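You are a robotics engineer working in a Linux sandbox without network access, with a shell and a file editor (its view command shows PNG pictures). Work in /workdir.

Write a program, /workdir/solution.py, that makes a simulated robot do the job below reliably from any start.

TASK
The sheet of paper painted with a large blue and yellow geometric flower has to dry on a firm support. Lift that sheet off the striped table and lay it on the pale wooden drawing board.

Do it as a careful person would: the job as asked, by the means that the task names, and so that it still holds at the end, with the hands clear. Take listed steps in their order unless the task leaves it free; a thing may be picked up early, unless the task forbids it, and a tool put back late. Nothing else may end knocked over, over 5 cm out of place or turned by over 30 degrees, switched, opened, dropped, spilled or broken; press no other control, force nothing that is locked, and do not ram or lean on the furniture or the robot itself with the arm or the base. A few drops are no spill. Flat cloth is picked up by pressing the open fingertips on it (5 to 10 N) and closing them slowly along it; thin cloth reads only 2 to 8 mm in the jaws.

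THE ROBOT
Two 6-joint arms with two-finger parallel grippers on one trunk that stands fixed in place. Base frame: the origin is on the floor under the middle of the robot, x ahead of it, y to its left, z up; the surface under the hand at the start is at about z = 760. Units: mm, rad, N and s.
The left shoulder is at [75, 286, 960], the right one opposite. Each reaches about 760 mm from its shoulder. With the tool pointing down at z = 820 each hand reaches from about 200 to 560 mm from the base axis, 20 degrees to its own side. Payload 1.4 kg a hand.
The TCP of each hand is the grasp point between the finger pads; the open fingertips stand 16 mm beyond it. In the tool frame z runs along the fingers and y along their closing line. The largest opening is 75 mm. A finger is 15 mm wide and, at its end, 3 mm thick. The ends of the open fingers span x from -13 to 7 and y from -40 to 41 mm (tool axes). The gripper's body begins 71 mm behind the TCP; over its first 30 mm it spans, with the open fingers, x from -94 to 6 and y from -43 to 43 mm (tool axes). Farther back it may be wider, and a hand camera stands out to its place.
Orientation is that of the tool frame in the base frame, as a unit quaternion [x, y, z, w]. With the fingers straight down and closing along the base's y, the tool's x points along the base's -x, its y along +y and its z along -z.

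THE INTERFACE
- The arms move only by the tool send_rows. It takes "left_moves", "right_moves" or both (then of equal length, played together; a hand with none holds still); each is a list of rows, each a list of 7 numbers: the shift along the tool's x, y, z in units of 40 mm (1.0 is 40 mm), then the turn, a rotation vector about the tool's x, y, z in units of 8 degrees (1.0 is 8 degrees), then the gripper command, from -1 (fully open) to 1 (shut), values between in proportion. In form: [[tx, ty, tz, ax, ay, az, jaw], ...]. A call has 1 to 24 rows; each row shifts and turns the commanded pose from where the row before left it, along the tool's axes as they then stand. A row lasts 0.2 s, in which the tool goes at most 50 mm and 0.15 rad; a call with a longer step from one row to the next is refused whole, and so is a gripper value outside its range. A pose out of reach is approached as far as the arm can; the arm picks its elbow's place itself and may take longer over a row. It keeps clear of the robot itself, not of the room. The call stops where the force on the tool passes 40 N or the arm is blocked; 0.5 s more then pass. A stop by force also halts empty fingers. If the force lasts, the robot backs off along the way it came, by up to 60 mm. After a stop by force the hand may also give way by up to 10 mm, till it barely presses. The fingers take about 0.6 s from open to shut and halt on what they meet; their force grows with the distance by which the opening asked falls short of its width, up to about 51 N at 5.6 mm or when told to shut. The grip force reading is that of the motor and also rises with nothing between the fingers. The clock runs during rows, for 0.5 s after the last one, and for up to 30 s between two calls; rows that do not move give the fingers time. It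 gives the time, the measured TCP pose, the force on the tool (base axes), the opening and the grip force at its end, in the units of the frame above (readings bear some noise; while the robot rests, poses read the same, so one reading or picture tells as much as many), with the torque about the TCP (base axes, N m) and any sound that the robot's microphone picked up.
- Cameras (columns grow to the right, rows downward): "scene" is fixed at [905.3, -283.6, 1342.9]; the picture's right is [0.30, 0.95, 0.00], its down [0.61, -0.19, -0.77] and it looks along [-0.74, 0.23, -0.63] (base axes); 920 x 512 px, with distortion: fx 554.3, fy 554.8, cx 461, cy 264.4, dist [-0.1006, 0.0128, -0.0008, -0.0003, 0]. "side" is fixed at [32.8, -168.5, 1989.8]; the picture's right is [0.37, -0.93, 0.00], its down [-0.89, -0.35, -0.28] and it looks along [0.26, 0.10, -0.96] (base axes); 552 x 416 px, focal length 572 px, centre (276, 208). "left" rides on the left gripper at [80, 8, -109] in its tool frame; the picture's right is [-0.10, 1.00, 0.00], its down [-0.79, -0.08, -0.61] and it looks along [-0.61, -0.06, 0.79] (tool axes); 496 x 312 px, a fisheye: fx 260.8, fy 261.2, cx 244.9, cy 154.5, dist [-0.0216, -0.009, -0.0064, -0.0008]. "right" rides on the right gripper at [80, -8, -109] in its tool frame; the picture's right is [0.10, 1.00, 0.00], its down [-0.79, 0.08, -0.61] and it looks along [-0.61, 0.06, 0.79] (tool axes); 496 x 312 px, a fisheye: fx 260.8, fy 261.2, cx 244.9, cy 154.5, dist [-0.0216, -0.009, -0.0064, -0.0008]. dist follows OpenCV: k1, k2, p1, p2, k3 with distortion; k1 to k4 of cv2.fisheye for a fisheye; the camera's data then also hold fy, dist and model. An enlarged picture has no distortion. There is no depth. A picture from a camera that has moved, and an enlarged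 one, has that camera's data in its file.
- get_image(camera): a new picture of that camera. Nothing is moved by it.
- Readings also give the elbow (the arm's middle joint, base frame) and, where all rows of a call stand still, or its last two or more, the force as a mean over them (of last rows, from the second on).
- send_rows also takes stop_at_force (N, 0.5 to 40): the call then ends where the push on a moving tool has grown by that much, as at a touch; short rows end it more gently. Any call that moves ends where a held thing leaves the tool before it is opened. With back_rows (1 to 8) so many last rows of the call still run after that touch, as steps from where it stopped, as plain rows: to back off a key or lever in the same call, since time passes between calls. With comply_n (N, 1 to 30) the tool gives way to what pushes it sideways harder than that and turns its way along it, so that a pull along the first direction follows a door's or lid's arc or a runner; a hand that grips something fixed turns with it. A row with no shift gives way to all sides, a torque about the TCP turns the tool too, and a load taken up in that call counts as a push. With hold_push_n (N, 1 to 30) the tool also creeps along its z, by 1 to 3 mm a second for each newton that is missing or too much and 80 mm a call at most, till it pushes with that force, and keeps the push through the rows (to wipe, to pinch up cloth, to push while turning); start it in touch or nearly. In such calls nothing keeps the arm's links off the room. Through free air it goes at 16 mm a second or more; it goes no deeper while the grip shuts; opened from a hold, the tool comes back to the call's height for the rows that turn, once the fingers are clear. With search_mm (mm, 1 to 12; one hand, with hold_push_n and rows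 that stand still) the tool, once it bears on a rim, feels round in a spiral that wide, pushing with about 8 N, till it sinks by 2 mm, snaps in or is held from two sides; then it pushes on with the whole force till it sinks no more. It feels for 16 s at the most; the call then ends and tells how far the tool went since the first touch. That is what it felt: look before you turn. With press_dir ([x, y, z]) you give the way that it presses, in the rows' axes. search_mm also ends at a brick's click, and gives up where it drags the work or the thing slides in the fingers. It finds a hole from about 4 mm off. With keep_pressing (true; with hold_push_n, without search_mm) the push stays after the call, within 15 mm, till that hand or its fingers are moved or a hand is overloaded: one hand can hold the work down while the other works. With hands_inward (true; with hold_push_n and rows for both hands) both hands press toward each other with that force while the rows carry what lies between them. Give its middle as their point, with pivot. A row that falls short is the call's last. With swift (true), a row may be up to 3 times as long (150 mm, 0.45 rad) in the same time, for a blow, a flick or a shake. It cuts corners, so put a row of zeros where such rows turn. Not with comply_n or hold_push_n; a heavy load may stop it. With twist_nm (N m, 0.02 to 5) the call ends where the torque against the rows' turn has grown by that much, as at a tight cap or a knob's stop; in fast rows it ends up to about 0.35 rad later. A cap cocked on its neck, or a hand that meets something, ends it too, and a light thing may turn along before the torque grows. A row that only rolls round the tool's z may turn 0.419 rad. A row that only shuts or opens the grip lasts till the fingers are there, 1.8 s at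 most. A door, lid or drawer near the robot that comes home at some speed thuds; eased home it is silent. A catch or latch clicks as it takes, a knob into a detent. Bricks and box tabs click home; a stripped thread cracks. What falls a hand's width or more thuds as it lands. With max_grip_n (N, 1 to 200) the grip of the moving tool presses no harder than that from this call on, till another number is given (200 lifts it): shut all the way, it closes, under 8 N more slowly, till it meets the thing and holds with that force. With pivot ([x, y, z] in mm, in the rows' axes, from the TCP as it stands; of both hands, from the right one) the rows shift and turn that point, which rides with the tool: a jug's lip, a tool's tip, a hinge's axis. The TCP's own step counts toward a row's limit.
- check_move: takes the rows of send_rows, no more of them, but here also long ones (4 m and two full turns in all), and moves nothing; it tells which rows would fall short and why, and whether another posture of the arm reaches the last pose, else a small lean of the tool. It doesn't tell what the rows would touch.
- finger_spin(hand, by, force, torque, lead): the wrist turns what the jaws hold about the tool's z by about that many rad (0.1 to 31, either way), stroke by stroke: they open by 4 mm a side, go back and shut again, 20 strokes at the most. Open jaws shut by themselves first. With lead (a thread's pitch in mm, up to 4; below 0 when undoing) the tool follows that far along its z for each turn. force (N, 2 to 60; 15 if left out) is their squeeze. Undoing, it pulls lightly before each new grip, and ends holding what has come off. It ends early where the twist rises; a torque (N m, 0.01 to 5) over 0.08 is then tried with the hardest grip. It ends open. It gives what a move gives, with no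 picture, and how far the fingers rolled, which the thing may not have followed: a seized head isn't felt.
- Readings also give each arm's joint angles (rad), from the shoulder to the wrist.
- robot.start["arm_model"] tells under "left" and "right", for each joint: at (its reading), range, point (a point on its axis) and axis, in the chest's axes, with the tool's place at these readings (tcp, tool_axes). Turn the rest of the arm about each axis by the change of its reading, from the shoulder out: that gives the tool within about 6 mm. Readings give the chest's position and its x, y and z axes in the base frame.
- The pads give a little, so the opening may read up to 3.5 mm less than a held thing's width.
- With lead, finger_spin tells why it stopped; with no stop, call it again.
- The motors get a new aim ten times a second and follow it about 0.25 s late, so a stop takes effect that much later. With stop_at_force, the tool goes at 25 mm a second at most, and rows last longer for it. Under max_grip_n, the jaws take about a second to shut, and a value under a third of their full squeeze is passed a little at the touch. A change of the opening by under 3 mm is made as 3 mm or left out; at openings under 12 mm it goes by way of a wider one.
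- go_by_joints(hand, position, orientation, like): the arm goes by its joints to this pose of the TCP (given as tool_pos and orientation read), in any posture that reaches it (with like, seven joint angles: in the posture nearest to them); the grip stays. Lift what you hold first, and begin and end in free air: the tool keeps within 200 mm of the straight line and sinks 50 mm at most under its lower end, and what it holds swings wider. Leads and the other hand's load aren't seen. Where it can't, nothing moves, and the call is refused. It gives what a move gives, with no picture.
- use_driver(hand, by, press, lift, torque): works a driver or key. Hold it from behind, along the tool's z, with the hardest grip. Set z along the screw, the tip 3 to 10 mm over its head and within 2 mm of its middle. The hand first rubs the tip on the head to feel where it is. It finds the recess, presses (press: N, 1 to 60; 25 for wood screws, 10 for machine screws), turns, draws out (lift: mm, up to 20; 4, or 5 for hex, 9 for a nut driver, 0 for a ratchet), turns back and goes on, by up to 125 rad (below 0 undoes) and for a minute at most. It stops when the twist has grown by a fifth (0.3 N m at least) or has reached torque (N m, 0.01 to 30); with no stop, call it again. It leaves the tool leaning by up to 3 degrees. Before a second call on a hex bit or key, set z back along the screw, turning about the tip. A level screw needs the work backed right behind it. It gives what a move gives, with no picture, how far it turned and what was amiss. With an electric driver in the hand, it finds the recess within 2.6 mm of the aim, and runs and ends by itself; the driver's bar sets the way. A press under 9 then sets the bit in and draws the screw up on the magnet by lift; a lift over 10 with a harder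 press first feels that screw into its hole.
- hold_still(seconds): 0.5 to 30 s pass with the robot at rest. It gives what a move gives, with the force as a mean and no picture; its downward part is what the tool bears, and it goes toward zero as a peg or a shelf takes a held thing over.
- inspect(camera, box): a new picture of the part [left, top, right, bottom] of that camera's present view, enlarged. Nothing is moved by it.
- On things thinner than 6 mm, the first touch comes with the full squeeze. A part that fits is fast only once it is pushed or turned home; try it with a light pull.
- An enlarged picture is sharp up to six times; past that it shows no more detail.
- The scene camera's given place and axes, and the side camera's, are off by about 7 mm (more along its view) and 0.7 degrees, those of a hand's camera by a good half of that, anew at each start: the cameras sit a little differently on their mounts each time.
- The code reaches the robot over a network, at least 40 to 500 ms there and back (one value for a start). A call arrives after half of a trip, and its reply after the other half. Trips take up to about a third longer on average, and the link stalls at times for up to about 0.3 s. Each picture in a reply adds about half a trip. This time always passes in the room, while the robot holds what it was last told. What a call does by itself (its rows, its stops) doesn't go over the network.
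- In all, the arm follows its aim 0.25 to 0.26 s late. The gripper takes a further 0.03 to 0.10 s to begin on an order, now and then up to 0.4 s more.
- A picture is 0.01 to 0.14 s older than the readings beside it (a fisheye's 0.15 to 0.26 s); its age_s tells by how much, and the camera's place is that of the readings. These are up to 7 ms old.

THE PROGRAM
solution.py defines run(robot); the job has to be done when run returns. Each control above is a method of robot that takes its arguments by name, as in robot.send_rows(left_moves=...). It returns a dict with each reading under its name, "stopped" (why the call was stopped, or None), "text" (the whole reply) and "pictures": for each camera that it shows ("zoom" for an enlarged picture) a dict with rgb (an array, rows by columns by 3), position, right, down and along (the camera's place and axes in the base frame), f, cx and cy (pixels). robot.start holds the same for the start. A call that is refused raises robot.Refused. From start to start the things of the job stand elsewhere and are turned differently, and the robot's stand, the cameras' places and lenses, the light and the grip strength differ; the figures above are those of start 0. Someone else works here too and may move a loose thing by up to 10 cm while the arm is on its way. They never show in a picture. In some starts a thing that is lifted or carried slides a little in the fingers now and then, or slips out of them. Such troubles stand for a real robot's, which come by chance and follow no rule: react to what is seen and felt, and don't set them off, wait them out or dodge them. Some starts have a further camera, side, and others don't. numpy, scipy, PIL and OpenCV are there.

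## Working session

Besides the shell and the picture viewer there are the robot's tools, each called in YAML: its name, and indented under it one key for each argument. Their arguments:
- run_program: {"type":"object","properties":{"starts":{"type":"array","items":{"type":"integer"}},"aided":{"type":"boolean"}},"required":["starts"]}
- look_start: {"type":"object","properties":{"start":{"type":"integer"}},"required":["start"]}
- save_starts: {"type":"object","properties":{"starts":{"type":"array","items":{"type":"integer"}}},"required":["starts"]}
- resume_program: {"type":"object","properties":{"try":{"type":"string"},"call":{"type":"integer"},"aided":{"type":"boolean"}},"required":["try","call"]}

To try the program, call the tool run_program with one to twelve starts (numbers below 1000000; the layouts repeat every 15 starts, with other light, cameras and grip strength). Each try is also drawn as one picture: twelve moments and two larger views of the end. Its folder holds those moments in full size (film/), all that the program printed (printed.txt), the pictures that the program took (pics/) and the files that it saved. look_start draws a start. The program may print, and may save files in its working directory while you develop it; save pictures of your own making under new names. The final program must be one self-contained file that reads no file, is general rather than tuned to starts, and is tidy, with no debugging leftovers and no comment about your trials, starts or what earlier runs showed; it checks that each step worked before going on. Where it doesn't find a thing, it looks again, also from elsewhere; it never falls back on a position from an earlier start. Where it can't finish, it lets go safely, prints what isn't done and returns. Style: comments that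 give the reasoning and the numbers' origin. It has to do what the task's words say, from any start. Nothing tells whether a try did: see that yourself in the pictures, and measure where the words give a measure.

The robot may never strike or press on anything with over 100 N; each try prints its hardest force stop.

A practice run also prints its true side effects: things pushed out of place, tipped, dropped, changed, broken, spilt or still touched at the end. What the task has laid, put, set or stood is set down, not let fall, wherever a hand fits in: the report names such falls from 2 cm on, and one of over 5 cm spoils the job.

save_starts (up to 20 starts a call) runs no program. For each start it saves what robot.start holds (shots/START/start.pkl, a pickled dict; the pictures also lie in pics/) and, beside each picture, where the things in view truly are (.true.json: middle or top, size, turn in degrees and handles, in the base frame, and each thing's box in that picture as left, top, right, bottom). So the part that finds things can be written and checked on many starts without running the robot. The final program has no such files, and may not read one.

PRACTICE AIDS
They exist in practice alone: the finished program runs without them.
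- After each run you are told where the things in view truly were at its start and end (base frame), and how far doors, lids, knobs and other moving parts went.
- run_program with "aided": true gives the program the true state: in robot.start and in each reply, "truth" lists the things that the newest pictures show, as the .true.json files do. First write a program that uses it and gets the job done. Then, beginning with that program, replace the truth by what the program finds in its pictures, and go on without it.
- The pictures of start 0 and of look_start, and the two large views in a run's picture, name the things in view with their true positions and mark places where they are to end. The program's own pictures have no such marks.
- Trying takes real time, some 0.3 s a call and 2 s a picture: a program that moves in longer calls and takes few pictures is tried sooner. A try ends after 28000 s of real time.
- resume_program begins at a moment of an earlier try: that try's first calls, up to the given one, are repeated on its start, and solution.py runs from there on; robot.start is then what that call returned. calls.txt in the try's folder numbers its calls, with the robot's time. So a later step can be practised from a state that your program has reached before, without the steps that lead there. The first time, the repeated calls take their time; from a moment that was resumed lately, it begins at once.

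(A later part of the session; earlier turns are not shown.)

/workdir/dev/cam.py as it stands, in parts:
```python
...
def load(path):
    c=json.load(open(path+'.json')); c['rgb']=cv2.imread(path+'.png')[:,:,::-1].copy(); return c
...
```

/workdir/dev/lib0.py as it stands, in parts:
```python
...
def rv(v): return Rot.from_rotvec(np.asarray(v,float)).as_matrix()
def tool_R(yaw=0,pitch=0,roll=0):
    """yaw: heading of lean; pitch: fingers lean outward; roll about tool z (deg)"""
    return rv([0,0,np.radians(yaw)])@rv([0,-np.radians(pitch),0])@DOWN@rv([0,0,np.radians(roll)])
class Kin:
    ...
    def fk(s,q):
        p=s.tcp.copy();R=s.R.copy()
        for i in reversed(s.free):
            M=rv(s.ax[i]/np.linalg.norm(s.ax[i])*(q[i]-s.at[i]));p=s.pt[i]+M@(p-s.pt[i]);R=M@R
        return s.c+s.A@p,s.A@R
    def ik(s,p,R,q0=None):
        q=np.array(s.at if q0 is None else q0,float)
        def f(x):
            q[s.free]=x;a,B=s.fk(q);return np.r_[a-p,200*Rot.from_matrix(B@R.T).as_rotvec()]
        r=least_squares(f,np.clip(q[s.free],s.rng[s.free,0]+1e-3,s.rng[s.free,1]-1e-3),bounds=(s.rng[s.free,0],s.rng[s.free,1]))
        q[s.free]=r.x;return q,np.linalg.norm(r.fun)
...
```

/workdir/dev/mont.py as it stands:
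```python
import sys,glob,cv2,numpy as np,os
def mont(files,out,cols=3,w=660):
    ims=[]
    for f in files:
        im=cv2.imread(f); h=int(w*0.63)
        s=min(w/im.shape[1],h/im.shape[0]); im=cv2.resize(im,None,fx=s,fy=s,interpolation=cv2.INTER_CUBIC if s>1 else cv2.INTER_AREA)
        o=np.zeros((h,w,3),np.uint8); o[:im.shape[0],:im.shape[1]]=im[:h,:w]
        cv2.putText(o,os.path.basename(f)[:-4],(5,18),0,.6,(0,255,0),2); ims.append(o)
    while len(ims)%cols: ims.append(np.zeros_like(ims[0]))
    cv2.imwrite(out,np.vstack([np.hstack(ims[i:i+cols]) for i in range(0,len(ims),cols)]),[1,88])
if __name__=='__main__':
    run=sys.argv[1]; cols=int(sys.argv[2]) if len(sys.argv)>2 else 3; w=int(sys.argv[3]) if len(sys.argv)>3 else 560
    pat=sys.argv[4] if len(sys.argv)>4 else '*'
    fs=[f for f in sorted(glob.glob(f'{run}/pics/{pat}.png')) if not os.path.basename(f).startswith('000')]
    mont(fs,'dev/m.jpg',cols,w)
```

View /workdir/dev/m.jpg

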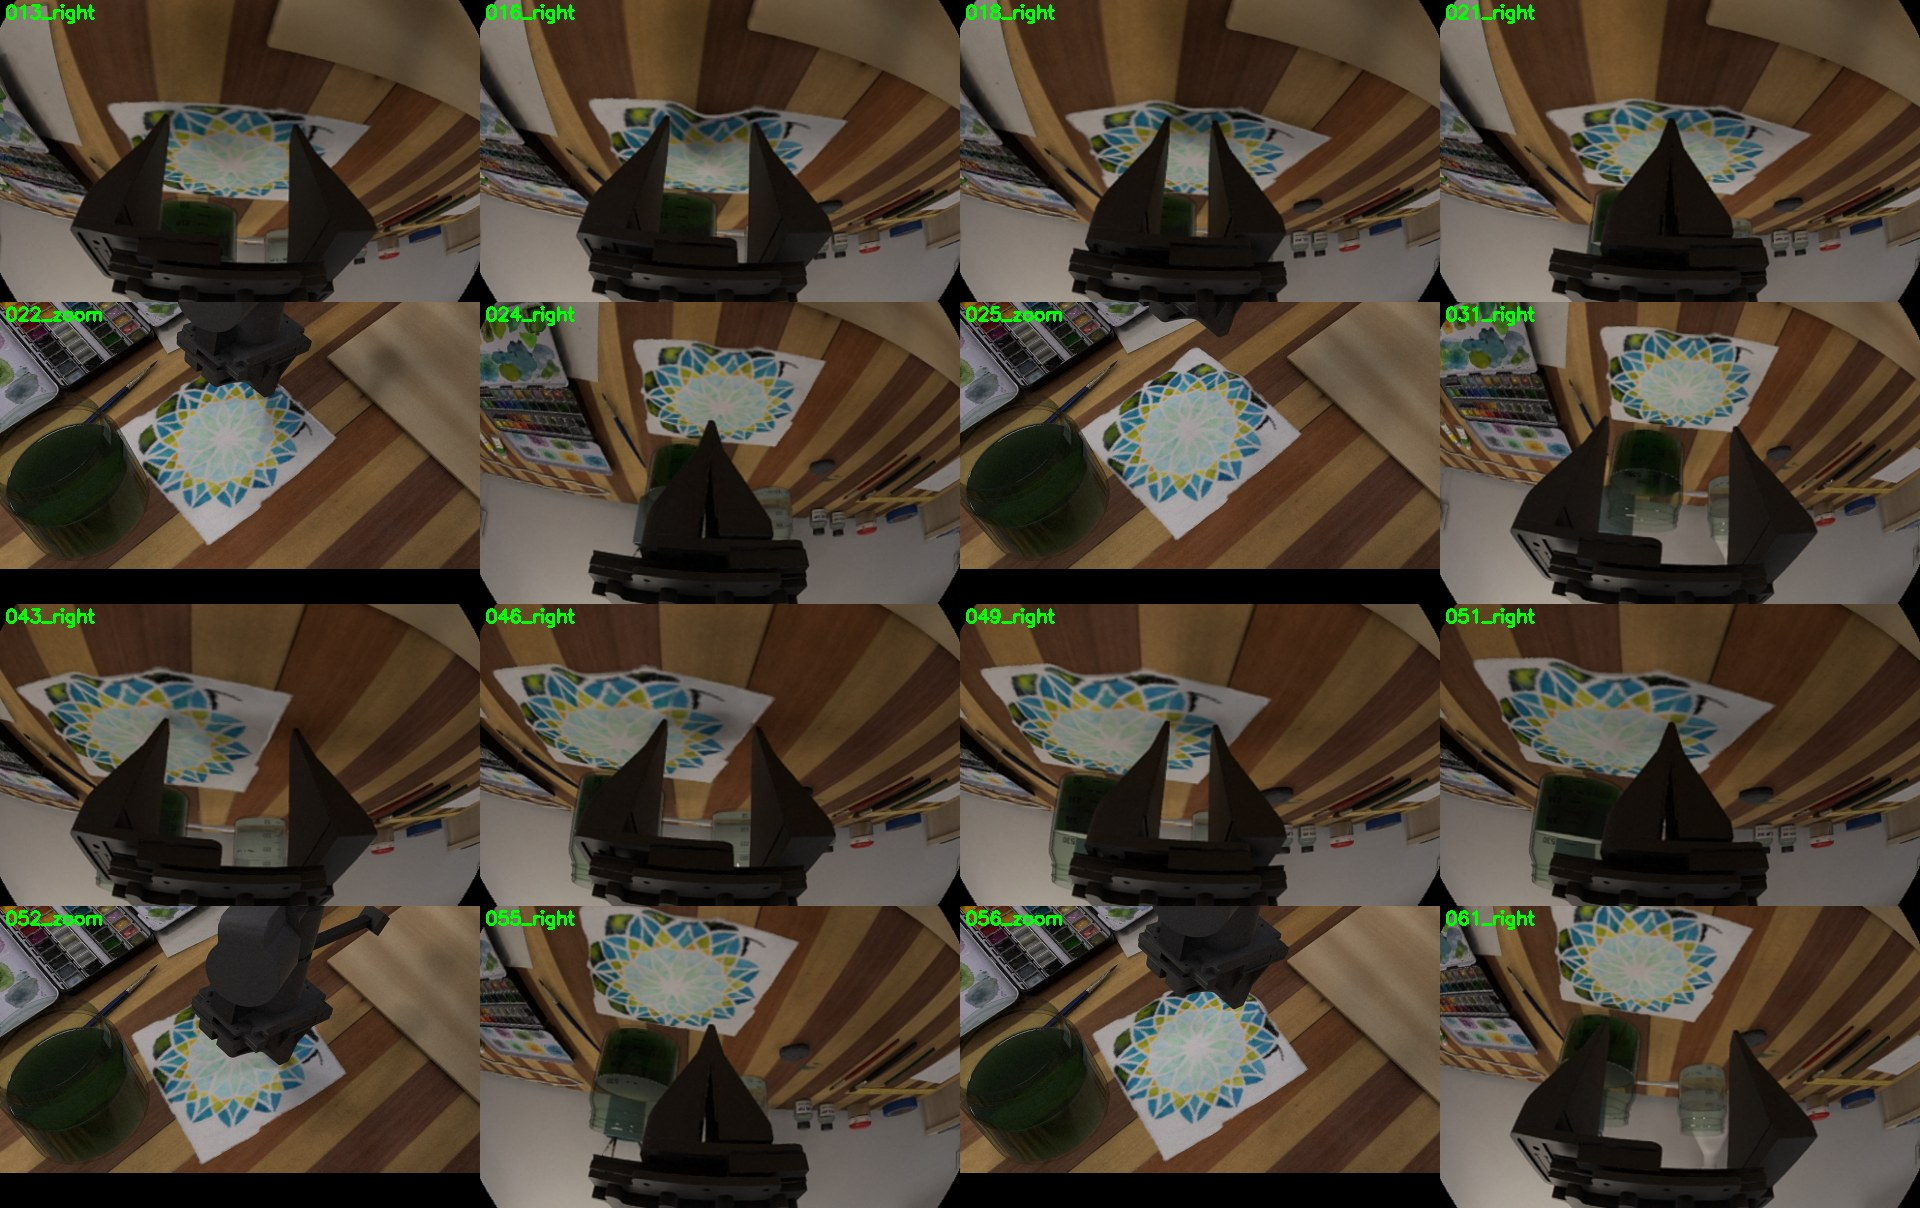

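```bash
cd /workdir; cat > dev/fitk.py <<'E'
import sys,re; sys.path.insert(0,'dev')
from lib0 import *
np.set_printoptions(suppress=True,linewidth=200)
d=pickle.load(open('shots/7/start.pkl','rb')); K=Kin(d,'right')
def jac(q):
    p,R=K.fk(q); J=[]
    for i in K.free:
        q2=q.copy(); q2[i]+=1e-5; a,B=K.fk(q2); J.append(np.r_[(a-p)/1000,Rot.from_matrix(B@R.T).as_rotvec()]/1e-5)
    return np.array(J).T
L=open('runs/003_start7/printed.txt').read().split('\n')[1:12]
yaw=np.degrees(np.arctan2(11,168)); Rc=tool_R(yaw,20,0)
for l in L:
    if not l.startswith(' t'): continue
    v=[np.array([float(x) for x in re.split('[ ,]+',s.strip())]) for s in re.findall(r'\[([^\]]+)\]',l)]
    qc,_=K.ik(v[0],Rc); qm,_=K.ik(v[1],rv(np.radians(v[2]))@Rc,qc)
    tau=jac(qm).T@np.r_[v[3],v[4]]
    print('dq',((qm-qc)[K.free]*1000).round(0),'tau',tau.round(2))
E
python3 dev/fitk.py
```

```text
dq [  5. -10.   2.  10.  -4.   8.] tau [ 0.23  0.37  1.46  1.22 -0.13 -0.01]
dq [  6. -11. -14.  13.  -3.   7.] tau [ 0.21 -1.01 -1.12 -0.52 -0.11  0.08]
dq [  6. -11.  -6.   8.  -3.   6.] tau [ 0.14 -0.46 -0.53 -0.25 -0.08  0.05]
dq [  5. -12.   3.   1.  -4.   5.] tau [ 0.23  0.6   1.3   0.87 -0.12  0.02]
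dq [  5. -11.   4.   0.  -2.   6.] tau [-0.29  0.58  1.72  1.26  0.06 -0.08]
dq [  6. -21. -11.  15.  -2.   7.] tau [-0.22 -1.42 -0.82 -0.1   0.05 -0.03]
dq [  5. -38. -16.  20.  -3.   5.] tau [ 0.03 -2.64 -1.21  0.05 -0.05  0.01]
dq [  6. -56. -20.  22.  -4.   4.] tau [ 0.35 -4.07 -2.14 -0.2  -0.24  0.07]
dq [  5. -76. -21.  22.  -8.   5.] tau [-0.16 -5.03 -2.09  0.19 -0.06  0.02]
dq [  4. -94. -26.  41.  -8.   4.] tau [-0.13 -5.97 -1.34  1.27  0.08 -0.09]
```

```bash
cd /workdir; cat > dev/lib1.py <<'E'
import numpy as np, cv2, pickle, json
from scipy.spatial.transform import Rotation as Rot
from scipy.optimize import least_squares
np.set_printoptions(suppress=True,linewidth=200)
DOWN=np.diag([-1.,1.,-1.]); UP=np.array([0,0,1.])
def unit(v): return v/np.linalg.norm(v)
def rv(v): return Rot.from_rotvec(np.asarray(v,float)).as_matrix()
def vr(R): return Rot.from_matrix(R).as_rotvec()
def tool_R(yaw=0,pitch=0,roll=0,bank=0):
    return rv([0,0,np.radians(yaw)])@rv([np.radians(bank),0,0])@rv([0,-np.radians(pitch),0])@DOWN@rv([0,0,np.radians(roll)])
STIFF=np.array([80,80,80,10,10,10.])
class Kin:
    def __init__(s,start,side):
        m=start['arm_model'][side]; rng=np.array(m['range']); f=s.free=rng[:,1]>rng[:,0]
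        s.c=np.array(start['chest position']);A=np.array(start['chest axes']).T
        s.at=np.array(m['at'])[f];s.rng=rng[f];s.pt=s.c+np.array(m['point'])[f]@A.T;s.ax=np.array([unit(a) for a in np.array(m['axis'])[f]@A.T])
        s.tcp=s.c+A@m['tcp'];s.R=Rot.from_matrix(A@np.array(m['tool_axes']).T).as_matrix()
    def fk(s,q):
        M=np.eye(3);t=np.zeros(3);P=[];X=[]
        for p,a,d in zip(s.pt,s.ax,q-s.at):
            P.append(M@p+t);X.append(M@a);T=rv(a*d);t=t+M@(p-T@p);M=M@T
        p=M@s.tcp+t;X=np.array(X)
        return p,M@s.R,np.vstack([np.cross(X,p-np.array(P)).T,X.T])
    def ik(s,p,R,q0=None):
        q=np.array(s.at if q0 is None else q0,float);W=np.array([1,1,1,200,200,200.])
        for i in range(60):
            a,B,J=s.fk(q);e=np.r_[p-a,vr(R@B.T)]*W;J=J*W[:,None]
            if np.linalg.norm(e)<.02:break
            d=np.linalg.solve(J.T@J+25*np.eye(6),J.T@e);q=np.clip(q+d/max(1,np.abs(d).max()/.3),s.rng[:,0],s.rng[:,1])
        return q,np.linalg.norm(e)
LOG=[]
class Hand:
    def __init__(s,robot,side):
        s.robot=robot;s.side=side;s.r=robot.start;s.p,s.R=s.pose();s.jaw=-1.;s.K=Kin(START or robot.start,side)
    def pose(s):
        return np.array(s.r[s.side+'_tool_pos'],float),Rot.from_quat(s.r[s.side+'_orientation']).as_matrix()
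    def q(s): return np.array(s.r[s.side+'_joint angles'])[s.K.free]
    def rows(s,p,R,jaw,step,turn,n=None):
        w=vr(s.R.T@R)
        n=max(n or 1,int(np.ceil(max(np.linalg.norm(p-s.p)/step,np.linalg.norm(w)/turn))))
        out=[];Ri=s.R
        for i in range(n):
            out.append([*(Ri.T@(p-s.p)/n/40),*(w/n/np.radians(8)),s.jaw+(jaw-s.jaw)*(i+1)/n]);Ri=Ri@rv(w/n)
        return [[float(x) for x in r] for r in out]
    def go(s,p=None,R=None,jaw=None,step=35,turn=.12,n=None,tag='',**k):
        p=s.p if p is None else np.array(p,float);R=s.R if R is None else R;jaw=s.jaw if jaw is None else jaw
        rows=s.rows(p,R,jaw,step,turn,n)
        for i in range(0,len(rows),24):
            s.r=s.robot.send_rows(**{s.side+'_moves':rows[i:i+24]},**k)
            if s.r['stopped']: break
        s.p,s.R,s.jaw=p,R,jaw
        if s.r['stopped'] and 'now the measured' in s.r['stopped']: s.p,s.R=s.pose()
        s.show(tag);return s.r
    def show(s,t=''):
        p,R=s.pose(); qc,_=s.K.ik(s.p,s.R,s.q())
        LOG.append((s.side,s.p,s.R,{k:v for k,v in s.r.items() if k!='pictures'}))
        print(t,'t',s.r['clock'],'cmd',s.p.round(1),'meas',p,'dq',((s.q()-qc)*1000).round(0),'F',s.r[s.side+'_ft_force'],'T',s.r[s.side+'_ft_torque'],'w',s.r[s.side+'_grip_width'],s.r[s.side+'_gripper_force'],s.r['stopped'] or '')
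    def servo(s,p,R=None,k=3,tol=1.5):
        R=s.R if R is None else R
        s.go(p,R)
        for i in range(k):
            a,B=s.pose();e=p-a
            if np.linalg.norm(e)<tol: break
            s.go(s.p+e,rv(vr(R@B.T))@s.R)
    def loaded(s,p,R,F,tip=(7,0,16)):
        q,_=s.K.ik(p,R,s.q());J=s.K.fk(q)[2]
        tau=J.T@np.r_[F,np.cross(R@np.array(tip,float),F)]/1000
        return s.K.fk(q+tau/STIFF)[:2]
START=None
def jaw_of(w): return 1-2*w/75
def truth(r,name):
    for t in r.get('truth') or []:
        if t['name']==name: return t
def pic(robot,t,cam='right'):
    r=robot.get_image(camera=cam); P=truth(r,'flower painting'); print('##',t,P and (P['centre'],P['own_corners'],P['top_z'],P['lies_open'])); return P
def frame(P):
    C=np.array(P['own_corners']); C[:,2]=760
    u=unit(C[0]-C[1]); n=np.array([u[1],-u[0],0]); return C,u,n,np.degrees(np.arctan2(n[1],n[0]))
E
cat > dev/e3.py <<'E'
def run(robot):
    H=Hand(robot,'right')
    C,u,n,yaw=frame(truth(robot.start,'flower painting'))
    g=(C[0]+C[1])/2+n*8
    R=tool_R(yaw,38,0); tip=lambda p:p-R@np.array([7,0,16.])
    H.go(tip(g+[0,0,60]),R); H.servo(tip(g+[0,0,18]))
    pic(robot,'graze'); robot.inspect(camera='right',box=[100,90,250,184]); robot.inspect(camera='right',box=[280,100,430,194])
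    R=tool_R(yaw,20,0,1.5)
    H.servo(tip(g+[0,0,14]),R)
    p=tip(g+[0,0,2])
    for w in (71,67,60):
        H.go(*H.loaded(p,R,np.array([0,0,-3.])),n=4)
        H.go(*H.loaded(p,R,np.array([0,0,-13.])),n=6)
        pic(robot,'pressed')
        H.go(jaw=jaw_of(w),n=5); pic(robot,'closed %d'%w); robot.inspect(camera='right',box=[150,70,350,196])
        H.go(p+[0,0,25],R,n=6); H.go(jaw=-1); pic(robot,'released');robot.inspect(camera='right',box=[150,50,350,176])
    pickle.dump(LOG,open('log.pkl','wb'))
E
cat dev/lib1.py dev/e3.py > solution.py
```

```text
(no output)
```

run_program:
  starts: [7]
  aided: true

```text
start 7: the program ran to its end; ended at 59 s after 40 calls; force stops 0; side effects: painting is still touched; picture: runs/004_start7/film.png
truly, at the start (base frame, mm): flower painting middle [543.0, -70.0, 761.0], its own corners [[464.0, 12.0, 762.0], [475.0, -156.0, 763.0], [620.0, -150.0, 762.0], [614.0, 15.0, 762.0]], 0% lying open; drawing board middle [306.0, 122.0, 763.0], turned 88.0 degrees; paper towel middle [470.0, -245.0, 760.0], its own corners [[417.0, -164.0, 761.0], [390.0, -301.0, 760.0], [523.0, -327.0, 760.0], [549.0, -189.0, 761.0]], 0% lying open; mixing flap middle [490.0, -315.0, 772.0], turned to 180.0 degrees (shut 0.0, open 180.0); bronze pan middle [561.0, -225.0, 767.0], turned -90.0 degrees; copper pan middle [561.0, -241.0, 767.0], turned -90.0 degrees; deep gold pan middle [561.0, -257.0, 767.0], turned -90.0 degrees; olive pan middle [583.0, -225.0, 767.0], turned -90.0 degrees; pearl pink pan middle [561.0, -273.0, 767.0], turned -90.0 degrees; sap green pan middle [583.0, -241.0, 767.0], turned -90.0 degrees; pale gold pan middle [561.0, -289.0, 767.0], turned -90.0 degrees; forest green pan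 middle [583.0, -257.0, 767.0], turned -90.0 degrees; indigo pan middle [583.0, -273.0, 767.0], turned -90.0 degrees; bright gold pan middle [561.0, -305.0, 767.0], turned -90.0 degrees; black pan middle [612.0, -225.0, 767.0], turned -90.0 degrees; viridian pan middle [583.0, -289.0, 767.0], turned -90.0 degrees
truly, at the end (base frame, mm): flower painting middle [535.0, -77.0, 761.0], its own corners [[448.0, -4.0, 762.0], [477.0, -170.0, 762.0], [620.0, -149.0, 762.0], [597.0, 15.0, 762.0]], 0% lying open; drawing board middle [306.0, 122.0, 763.0], turned 88.0 degrees; paper towel middle [470.0, -245.0, 760.0], its own corners [[417.0, -164.0, 761.0], [390.0, -301.0, 760.0], [523.0, -327.0, 760.0], [549.0, -189.0, 761.0]], 0% lying open; bronze pan middle [561.0, -225.0, 767.0], turned -90.0 degrees; olive pan middle [583.0, -225.0, 767.0], turned -90.0 degrees; copper pan middle [561.0, -241.0, 767.0], turned -90.0 degrees; sap green pan middle [583.0, -241.0, 767.0], turned -90.0 degrees; deep gold pan middle [561.0, -257.0, 767.0], turned -90.0 degrees; fine brush middle [650.0, -172.0, 763.0], turned -170.0 degrees; black pan middle [612.0, -225.0, 767.0], turned -90.0 degrees; forest green pan middle [583.0, -257.0, 767.0], turned -90.0 degrees; empty pan middle [612.0, -241.0, 767.0], turned -90.0 degrees; pearl pink pan middle [561.0, -273.0, 767.0], turned -90.0 degrees; white pan middle [633.0, -225.0, 767.0], turned -90.0 degrees; rinsing jar middle [695.0, -89.0, 820.0], turned -86.0 degrees; indigo pan middle [583.0, -273.0, 767.0], turned -90.0 degrees
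truly, parts that move: mixing flap turns from 0 (shut) to 180 (open) degrees: 180 at the start, 180 to 180 on the way, 180 at the end
61.0], [[455.0, 6.0, 762.0], [475.0, -162.0, 763.0], [619.0, -148.0, 762.0], [605.0, 16.0, 762.0]], 763.0, 0.0)
 t 26.6 cmd [470.2 -76.4 768.8] meas [475.3 -72.5 783. ] dq [ -1. -25. -12.  10.  -3.   3.] F [2.6, 1.0, 4.1] T [0.11, 0.12, 0.0] w 74.9 0.1 
 t 28.7 cmd [440.6 -92.6 736.2] meas [473.9 -72.8 779.7] dq [ -4. -77. -41. -31. -13.   5.] F [0.1, -1.3, 12.6] T [0.26, 0.13, 0.01] w 74.9 0.2 
## pressed ([538.0, -72.0, 761.0], [[455.0, 6.0, 762.0], [475.0, -162.0, 762.0], [619.0, -148.0, 762.0], [605.0, 17.0, 762.0]], 762.0, 0.0)
 t 36.6 cmd [440.6 -92.6 736.2] meas [473.6 -70.1 779.5] dq [ -1. -75. -41. -36. -18.  10.] F [-1.1, -1.1, 13.2] T [0.1, 0.19, 0.02] w 66.6 3.4 
## closed 67 ([538.0, -73.0, 761.0], [[455.0, 5.0, 761.0], [475.0, -163.0, 762.0], [620.0, -149.0, 761.0], [605.0, 16.0, 762.0]], 762.0, 0.0)
 t 39.9 cmd [478.6 -71.9 804.4] meas [474.  -74.2 793.9] dq [ -4.  24.   1.   4. -10.   5.] F [-0.5, -0.4, -3.4] T [0.08, -0.02, -0.01] w 65.9 0.1 
 t 41.0 cmd [478.6 -71.9 804.4] meas [474.9 -73.8 795.6] dq [-2. 20. -1.  5. -3.  5.] F [0.2, -0.6, -2.8] T [0.06, -0.02, 0.01] w 74.9 0.0 
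## released ([534.0, -75.0, 761.0], [[448.0, -2.0, 762.0], [476.0, -168.0, 763.0], [619.0, -147.0, 762.0], [597.0, 17.0, 762.0]], 763.0, 0.0)
 t 43.9 cmd [470.2 -76.4 768.8] meas [475.9 -73.  782.5] dq [ -1. -23. -13.  12.  -5.   3.] F [-5.1, -3.4, 4.5] T [0.16, 0.02, 0.07] w 74.9 0.0 
 t 46.0 cmd [440.6 -92.6 736.2] meas [474.4 -72.4 779.9] dq [ -2. -75. -43. -31.  -8.   8.] F [2.0, 0.9, 14.1] T [0.42, 0.14, 0.07] w 74.6 0.0 
## pressed ([535.0, -74.0, 761.0], [[449.0, -1.0, 761.0], [477.0, -167.0, 763.0], [620.0, -146.0, 762.0], [598.0, 18.0, 762.0]], 763.0, 0.0)
 t 53.6 cmd [440.6 -92.6 736.2] meas [474.2 -70.6 779.7] dq [ -2. -75. -41. -36. -20.   8.] F [-1.8, -1.2, 12.3] T [-0.02, 0.12, 0.0] w 60.2 4.1 
## closed 60 ([535.0, -76.0, 761.0], [[448.0, -3.0, 761.0], [477.0, -169.0, 762.0], [620.0, -148.0, 762.0], [597.0, 16.0, 762.0]], 762.0, 0.0)
 t 56.5 cmd [477.1 -68.9 783.9] meas [477.1 -68.9 783.9] dq [-0.  2. -2.  0. -1. -0.] F [0.7, -0.6, 0.5] T [0.05, -0.09, -0.02] w 59.5 0.1 stopped in row 3 (right hand): the held thing left the tool; the commanded pose is now the measured one
 t 57.9 cmd [477.1 -68.9 783.9] meas [475.7 -70.2 783.3] dq [-0.  2. -2.  9.  1. -0.] F [-1.5, -0.6, 0.8] T [0.07, 0.01, -0.01] w 74.6 0.1 
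## released ([535.0, -77.0, 761.0], [[448.0, -4.0, 762.0], [477.0, -170.0, 762.0], [620.0, -149.0, 762.0], [597.0, 15.0, 762.0]], 762.0, 0.0)
```

```bash
cd /workdir; cut -c1-220 runs/004_start7/printed.txt | head -16; ls runs/004_start7; python3 dev/mont.py runs/004_start7 4 480
```

```text
 t 2.1 cmd [473.2 -71.8 836.9] meas [472.4 -66.8 842.9] dq [  6.  -9. -13.  16.  -7.  11.] F [-0.8, 0.0, 2.8] T [0.04, 0.12, -0.01] w 74.9 0.1 
 t 3.4 cmd [473.2 -71.8 794.9] meas [473.9 -66.  802.1] dq [  6. -12.  -9.   9.  -7.   7.] F [-0.9, 0.3, 3.9] T [-0.01, 0.1, -0.02] w 74.9 0.1 
 t 4.5 cmd [472.4 -77.5 787.7] meas [472.7 -72.8 793.2] dq [  4. -10.  -5.   5.  -8.   4.] F [-3.4, -2.2, 1.3] T [0.11, -0.02, 0.01] w 74.9 0.0 
 t 5.9 cmd [472.9 -76.5 789.5] meas [472.7 -74.4 793. ] dq [ 2. -9.  0. -0. -3.  0.] F [-4.8, -3.3, 0.2] T [0.02, -0.02, 0.0] w 74.9 0.0 
 t 7.0 cmd [473.3 -73.8 791.4] meas [472.7 -72.5 794. ] dq [ 3. -7.  6. -4.  1. -3.] F [1.0, 1.1, -0.6] T [-0.01, -0.03, 0.02] w 74.9 0.0 
## graze ([543.0, -70.0, 761.0], [[464.0, 12.0, 762.0], [475.0, -156.0, 763.0], [620.0, -150.0, 762.0], [614.0, 15.0, 762.0]], 763.0, 0.0)
 t 10.2 cmd [478.6 -71.9 791.4] meas [477.7 -69.9 795.4] dq [  5. -12.   7.  -4.   1.  -2.] F [-7.3, -3.4, 0.4] T [0.01, -0.12, -0.04] w 74.9 0.0 
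 t 11.4 cmd [479.5 -73.8 787.4] meas [478.6 -71.7 791.4] dq [  4. -11.   5.   1.  -0.  -1.] F [-7.0, -4.8, 1.4] T [-0.02, -0.01, 0.02] w 74.9 0.1 
 t 13.1 cmd [470.2 -76.4 768.8] meas [476.5 -71.9 782.7] dq [  1. -23. -13.   6.   1.   1.] F [2.2, 2.4, 5.0] T [0.14, 0.09, -0.03] w 74.9 0.0 
 t 15.2 cmd [440.5 -92.6 736.2] meas [474.5 -71.7 779.8] dq [ -1. -75. -43. -34. -11.   7.] F [-0.5, -0.8, 12.4] T [0.23, 0.12, 0.0] w 74.9 0.1 
## pressed ([543.0, -70.0, 761.0], [[464.0, 12.0, 761.0], [475.0, -157.0, 762.0], [620.0, -150.0, 762.0], [614.0, 15.0, 762.0]], 762.0, 0.0)
 t 18.6 cmd [440.5 -92.6 736.2] meas [474.  -70.2 779.5] dq [ -1. -73. -46. -33. -18.   8.] F [-1.6, -1.1, 11.9] T [0.13, 0.17, -0.01] w 69.4 1.7 
## closed 71 ([543.0, -70.0, 761.0], [[463.0, 11.0, 761.0], [475.0, -157.0, 762.0], [620.0, -150.0, 761.0], [613.0, 15.0, 762.0]], 762.0, 0.0)
 t 22.3 cmd [478.6 -71.9 804.4] meas [473.9 -73.1 793.7] dq [-1. 24. -1.  4. -8.  5.] F [1.5, 0.4, -2.3] T [0.06, 0.02, -0.04] w 69.1 0.1 
 t 23.6 cmd [478.6 -71.9 804.4] meas [476.2 -72.2 797.3] dq [-1. 17. -1.  0. -3.  5.] F [3.0, 2.0, -1.1] T [0.04, 0.05, 0.0] w 74.9 0.1 
## released ([538.0, -72.0, 761.0], [[455.0, 6.0, 762.0], [475.0, -162.0, 763.0], [619.0, -148.0, 762.0], [605.0, 16.0, 762.0]], 763.0, 0.0)
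calls.txt
film
film.png
log.pkl
pics
printed.txt
solution.py
```

View /workdir/dev/m.jpg

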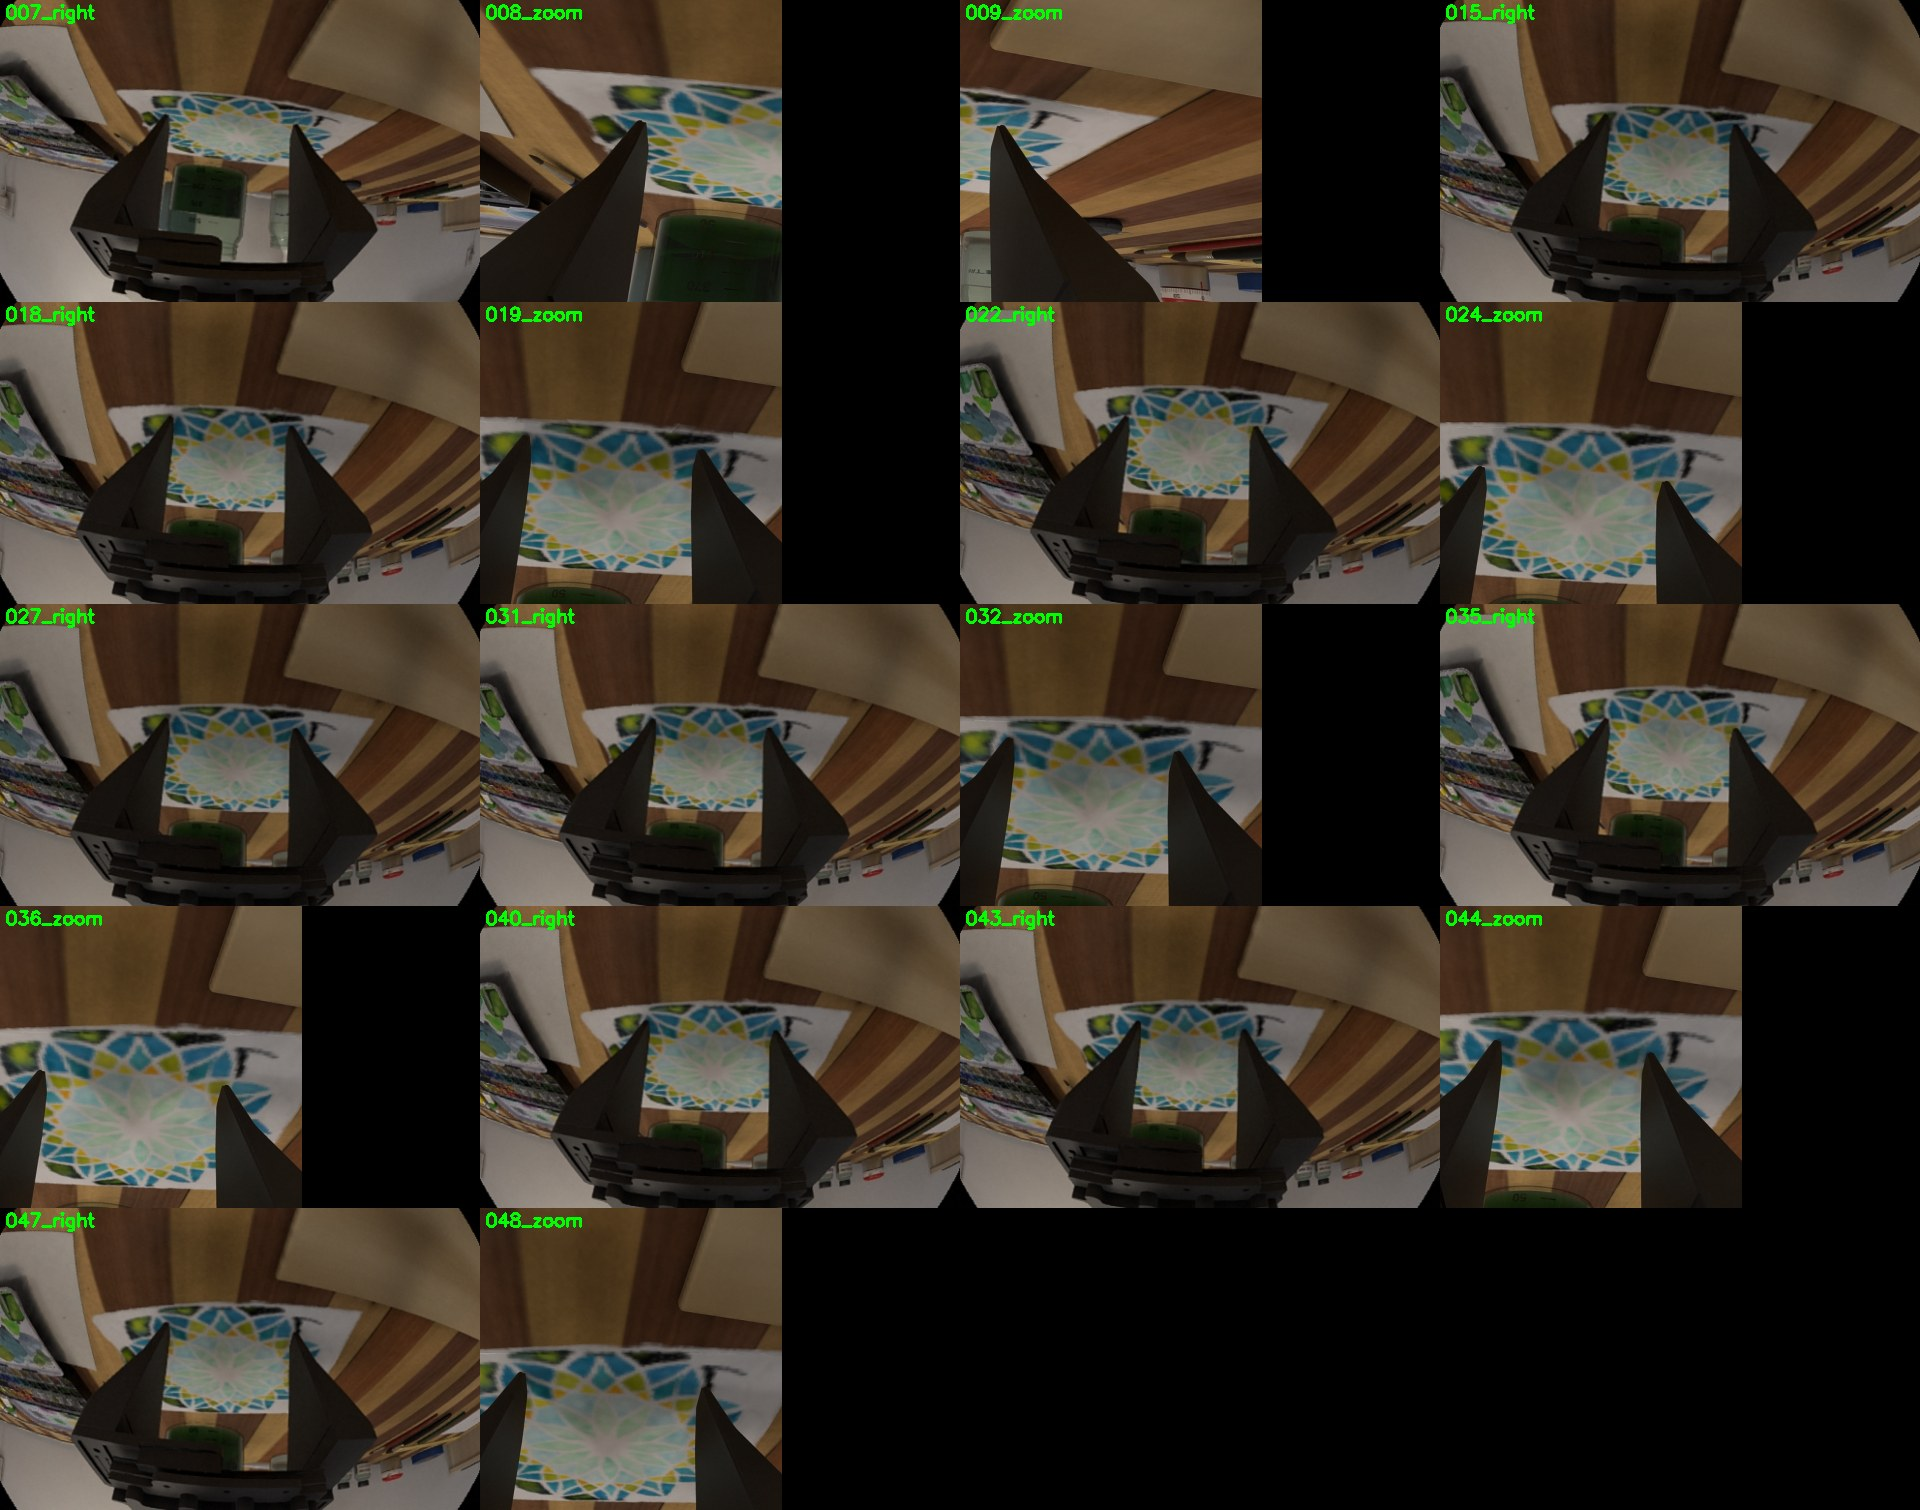

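```bash
cd /workdir; cat > dev/e4.py <<'E'
def proj(c,P):
    q=np.array([c['right'],c['down'],c['along']])@(P-c['position']); return np.array([c['cx']+c['f']*q[0]/q[2],c['cy']+c['f']*q[1]/q[2]])
def run(robot):
    H=Hand(robot,'left'); c=robot.start['pictures']['scene']
    p=np.array([480,170,930.]); d=unit(c['position']-p)
    yaw=np.degrees(np.arctan2(d[1],d[0])); pitch=np.degrees(np.arcsin(d[2]))
    for roll,jaw in ((0,-1),(0,0.2),(-90,0.2)):
        H.go(p,tool_R(yaw,pitch,roll),jaw=jaw,n=4)
        a,B=H.pose(); u=proj(c,a-B[:,2]*50)
        robot.inspect(camera='scene',box=[int(u[0]-130),int(u[1]-100),int(u[0]+130),int(u[1]+100)])
        u=proj(c,a)
        if roll==0 and jaw>0: robot.inspect(camera='scene',box=[int(u[0]-60),int(u[1]-40),int(u[0]+60),int(u[1]+40)])
    pickle.dump(LOG,open('log.pkl','wb'))
E
cat dev/lib1.py dev/e4.py > solution.py
```

```text
(no output)
```

run_program:
  starts: [7]
  aided: true

```text
start 7: the program ran to its end; ended at 10 s after 7 calls; force stops 0; side effects: none; picture: runs/005_start7/film.png
truly, at the start (base frame, mm): flower painting middle [543.0, -70.0, 761.0], its own corners [[464.0, 12.0, 762.0], [475.0, -156.0, 763.0], [620.0, -150.0, 762.0], [614.0, 15.0, 762.0]], 0% lying open; drawing board middle [306.0, 122.0, 763.0], turned 88.0 degrees; paper towel middle [470.0, -245.0, 760.0], its own corners [[417.0, -164.0, 761.0], [390.0, -301.0, 760.0], [523.0, -327.0, 760.0], [549.0, -189.0, 761.0]], 0% lying open; mixing flap middle [490.0, -315.0, 772.0], turned to 180.0 degrees (shut 0.0, open 180.0); bronze pan middle [561.0, -225.0, 767.0], turned -90.0 degrees; copper pan middle [561.0, -241.0, 767.0], turned -90.0 degrees; deep gold pan middle [561.0, -257.0, 767.0], turned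 -90.0 degrees; olive pan middle [583.0, -225.0, 767.0], turned -90.0 degrees; pearl pink pan middle [561.0, -273.0, 767.0], turned -90.0 degrees; sap green pan middle [583.0, -241.0, 767.0], turned -90.0 degrees; pale gold pan middle [561.0, -289.0, 767.0], turned -90.0 degrees; forest green pan middle [583.0, -257.0, 767.0], turned -90.0 degrees; indigo pan middle [583.0, -273.0, 767.0], turned -90.0 degrees; bright gold pan middle [561.0, -305.0, 767.0], turned -90.0 degrees; black pan middle [612.0, -225.0, 767.0], turned -90.0 degrees; viridian pan middle [583.0, -289.0, 767.0], turned -90.0 degrees
truly, at the end (base frame, mm): flower painting middle [543.0, -70.0, 761.0], its own corners [[464.0, 12.0, 762.0], [475.0, -156.0, 763.0], [620.0, -150.0, 762.0], [614.0, 15.0, 762.0]], 0% lying open; drawing board middle [306.0, 122.0, 763.0], turned 88.0 degrees; kneaded eraser middle [664.0, 108.0, 766.0]; paper towel middle [470.0, -245.0, 760.0], its own corners [[417.0, -164.0, 761.0], [390.0, -301.0, 760.0], [523.0, -327.0, 760.0], [549.0, -189.0, 761.0]], 0% lying open; round brush middle [700.0, 244.0, 764.0], turned -2.0 degrees; mop brush middle [700.0, 287.0, 766.0], turned 3.0 degrees; mixing flap middle [490.0, -315.0, 772.0], turned to 180.0 degrees (shut 0.0, open 180.0); bronze pan middle [561.0, -225.0, 767.0], turned -90.0 degrees; copper pan middle [561.0, -241.0, 767.0], turned -90.0 degrees; sketching pencil middle [690.0, 353.0, 764.0], turned 4.0 degrees; deep gold pan middle [561.0, -257.0, 767.0], turned -90.0 degrees; olive pan middle [583.0, -225.0, 767.0], turned -90.0 degrees; pearl pink pan middle [561.0, -273.0, 767.0], turned -90.0 degrees; sap green pan middle [583.0, -241.0, 767.0], turned -90.0 degrees; pale gold pan middle [561.0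, -289.0, 767.0], turned -90.0 degrees; forest green pan middle [583.0, -257.0, 767.0], turned -90.0 degrees
truly, parts that move: mixing flap turns from 0 (shut) to 180 (open) degrees: 180 at the start, 180 to 180 on the way, 180 at the end
 t 3.0 cmd [480. 170. 930.] meas [477.3 173.  930.3] dq [ -5. -12.  14.  -2.  -8. -11.] F [-2.9, 3.7, -0.2] T [0.0, 0.14, 0.0] w 74.9 0.1 
 t 5.3 cmd [480. 170. 930.] meas [478.9 171.5 930.9] dq [-5. -7.  4. -0. -6. -2.] F [0.1, 1.4, 0.9] T [-0.05, 0.04, -0.04] w 29.4 0.0 
 t 9.2 cmd [480. 170. 930.] meas [480.4 171.8 926.8] dq [ -27.   38. -121.   48.  -13.  -12.] F [3.8, -3.1, -0.8] T [0.0, 0.08, -0.04] w 29.4 0.1
```

```bash
cd /workdir; python3 dev/mont.py runs/005_start7 2 900; cat runs/005_start7/pics/*zoom.json
```

```text
{"position": [717.0, 404.9, 1486.8], "right": [-0.686, 0.7276, 0.0], "down": [0.5347, 0.5042, -0.6782], "along": [-0.4934, -0.4653, -0.7349], "f": 1651.8, "cx": 475.2, "cy": 41.3, "age_s": 0.024}{"position": [717.0, 404.9, 1486.8], "right": [-0.686, 0.7276, 0.0], "down": [0.5347, 0.5042, -0.6782], "along": [-0.4934, -0.4653, -0.7349], "f": 1651.8, "cx": 480.4, "cy": 41.3, "age_s": 0.04}{"position": [717.0, 404.9, 1486.8], "right": [-0.686, 0.7276, 0.0], "down": [0.5347, 0.5042, -0.6782], "along": [-0.4934, -0.4653, -0.7349], "f": 4110.5, "cx": 504.2, "cy": -602.1, "age_s": 0.037}{"position": [717.0, 404.9, 1486.8], "right": [-0.686, 0.7276, 0.0], "down": [0.5347, 0.5042, -0.6782], "along": [-0.4934, -0.4653, -0.7349], "f": 1651.1, "cx": 483.0, "cy": 31.2, "age_s": 0.03}
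```

View /workdir/dev/m.jpg

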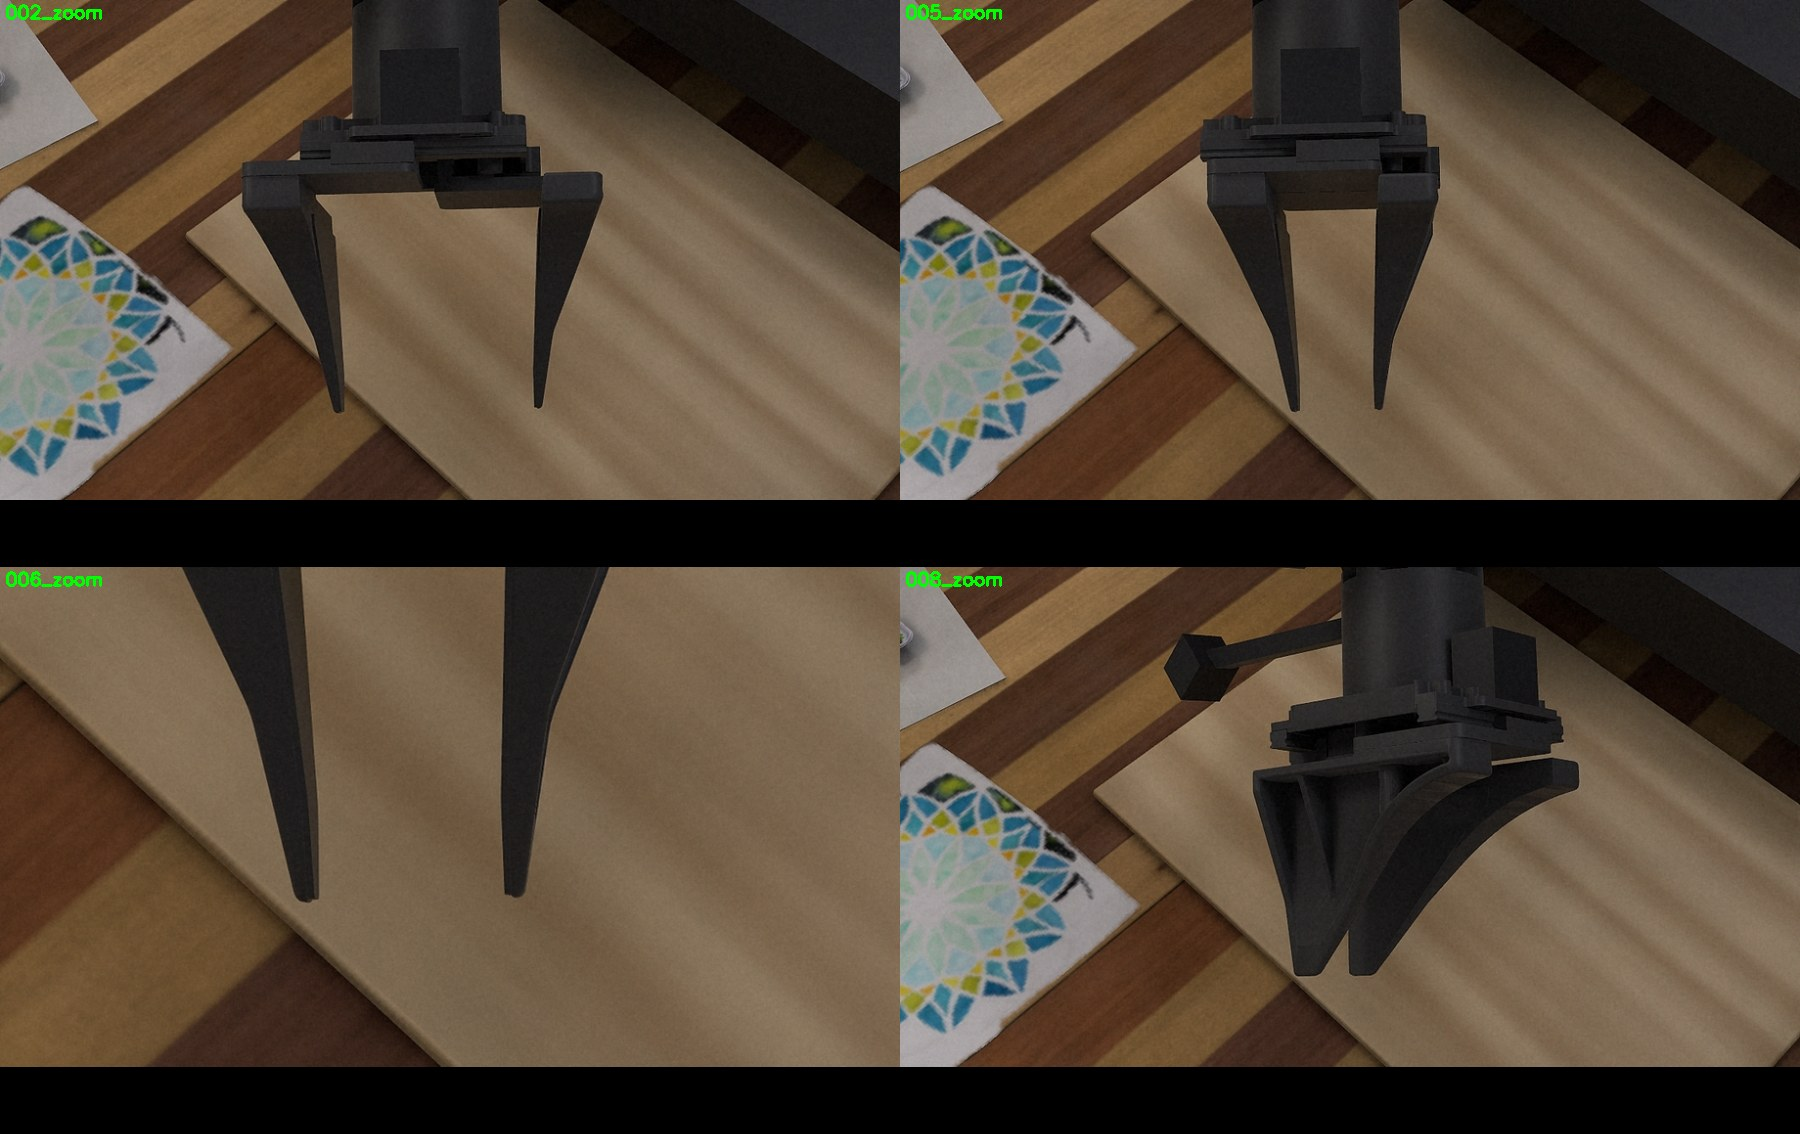

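```bash
cd /workdir; cat > dev/e5.py <<'E'
def run(robot):
    A=Hand(robot,'right'); B=Hand(robot,'left')
    C,u,n,yaw=frame(truth(robot.start,'flower painting'))
    gB=C[0]+n*45-u*35; RB=tool_R(-25,25,0); pB=gB-RB@np.array([7,0,16.])
    B.go(pB+[0,0,80],RB,jaw=jaw_of(50)); B.servo(pB+[0,0,14],k=1)
    B.go(*B.loaded(pB+[0,0,2],RB,np.array([0,0,-9.])),n=6,tag='B')
    w=36; T=np.array([2,w/2+3,16.])
    e=C[1]+u*22
    d=rv([0,0,np.radians(8)])@n
    RA=tool_R(yaw+8,50,-90); at=lambda g,R:g-R@T
    A.go(at(e-d*14+[0,0,90],RA),RA,jaw=jaw_of(w)); A.servo(at(e-d*14+[0,0,14],RA),k=2)
    def look(t): 
        pic(robot,t); robot.inspect(camera='right',box=[190,90,350,190])
    look('above')
    for s in (-14,-7,0,6,12):
        A.go(*A.loaded(at(e+d*s,RA),RA,np.array([0,0,-4.])+d*(3 if s>-14 else 0),T),n=4,tag='s=%d'%s)
        look(s)
    A.go(at(e+d*14+[0,0,25],RA),RA,n=6); look('up')
    pickle.dump(LOG,open('log.pkl','wb'))
E
cat dev/lib1.py dev/e5.py > solution.py
```

```text
(no output)
```

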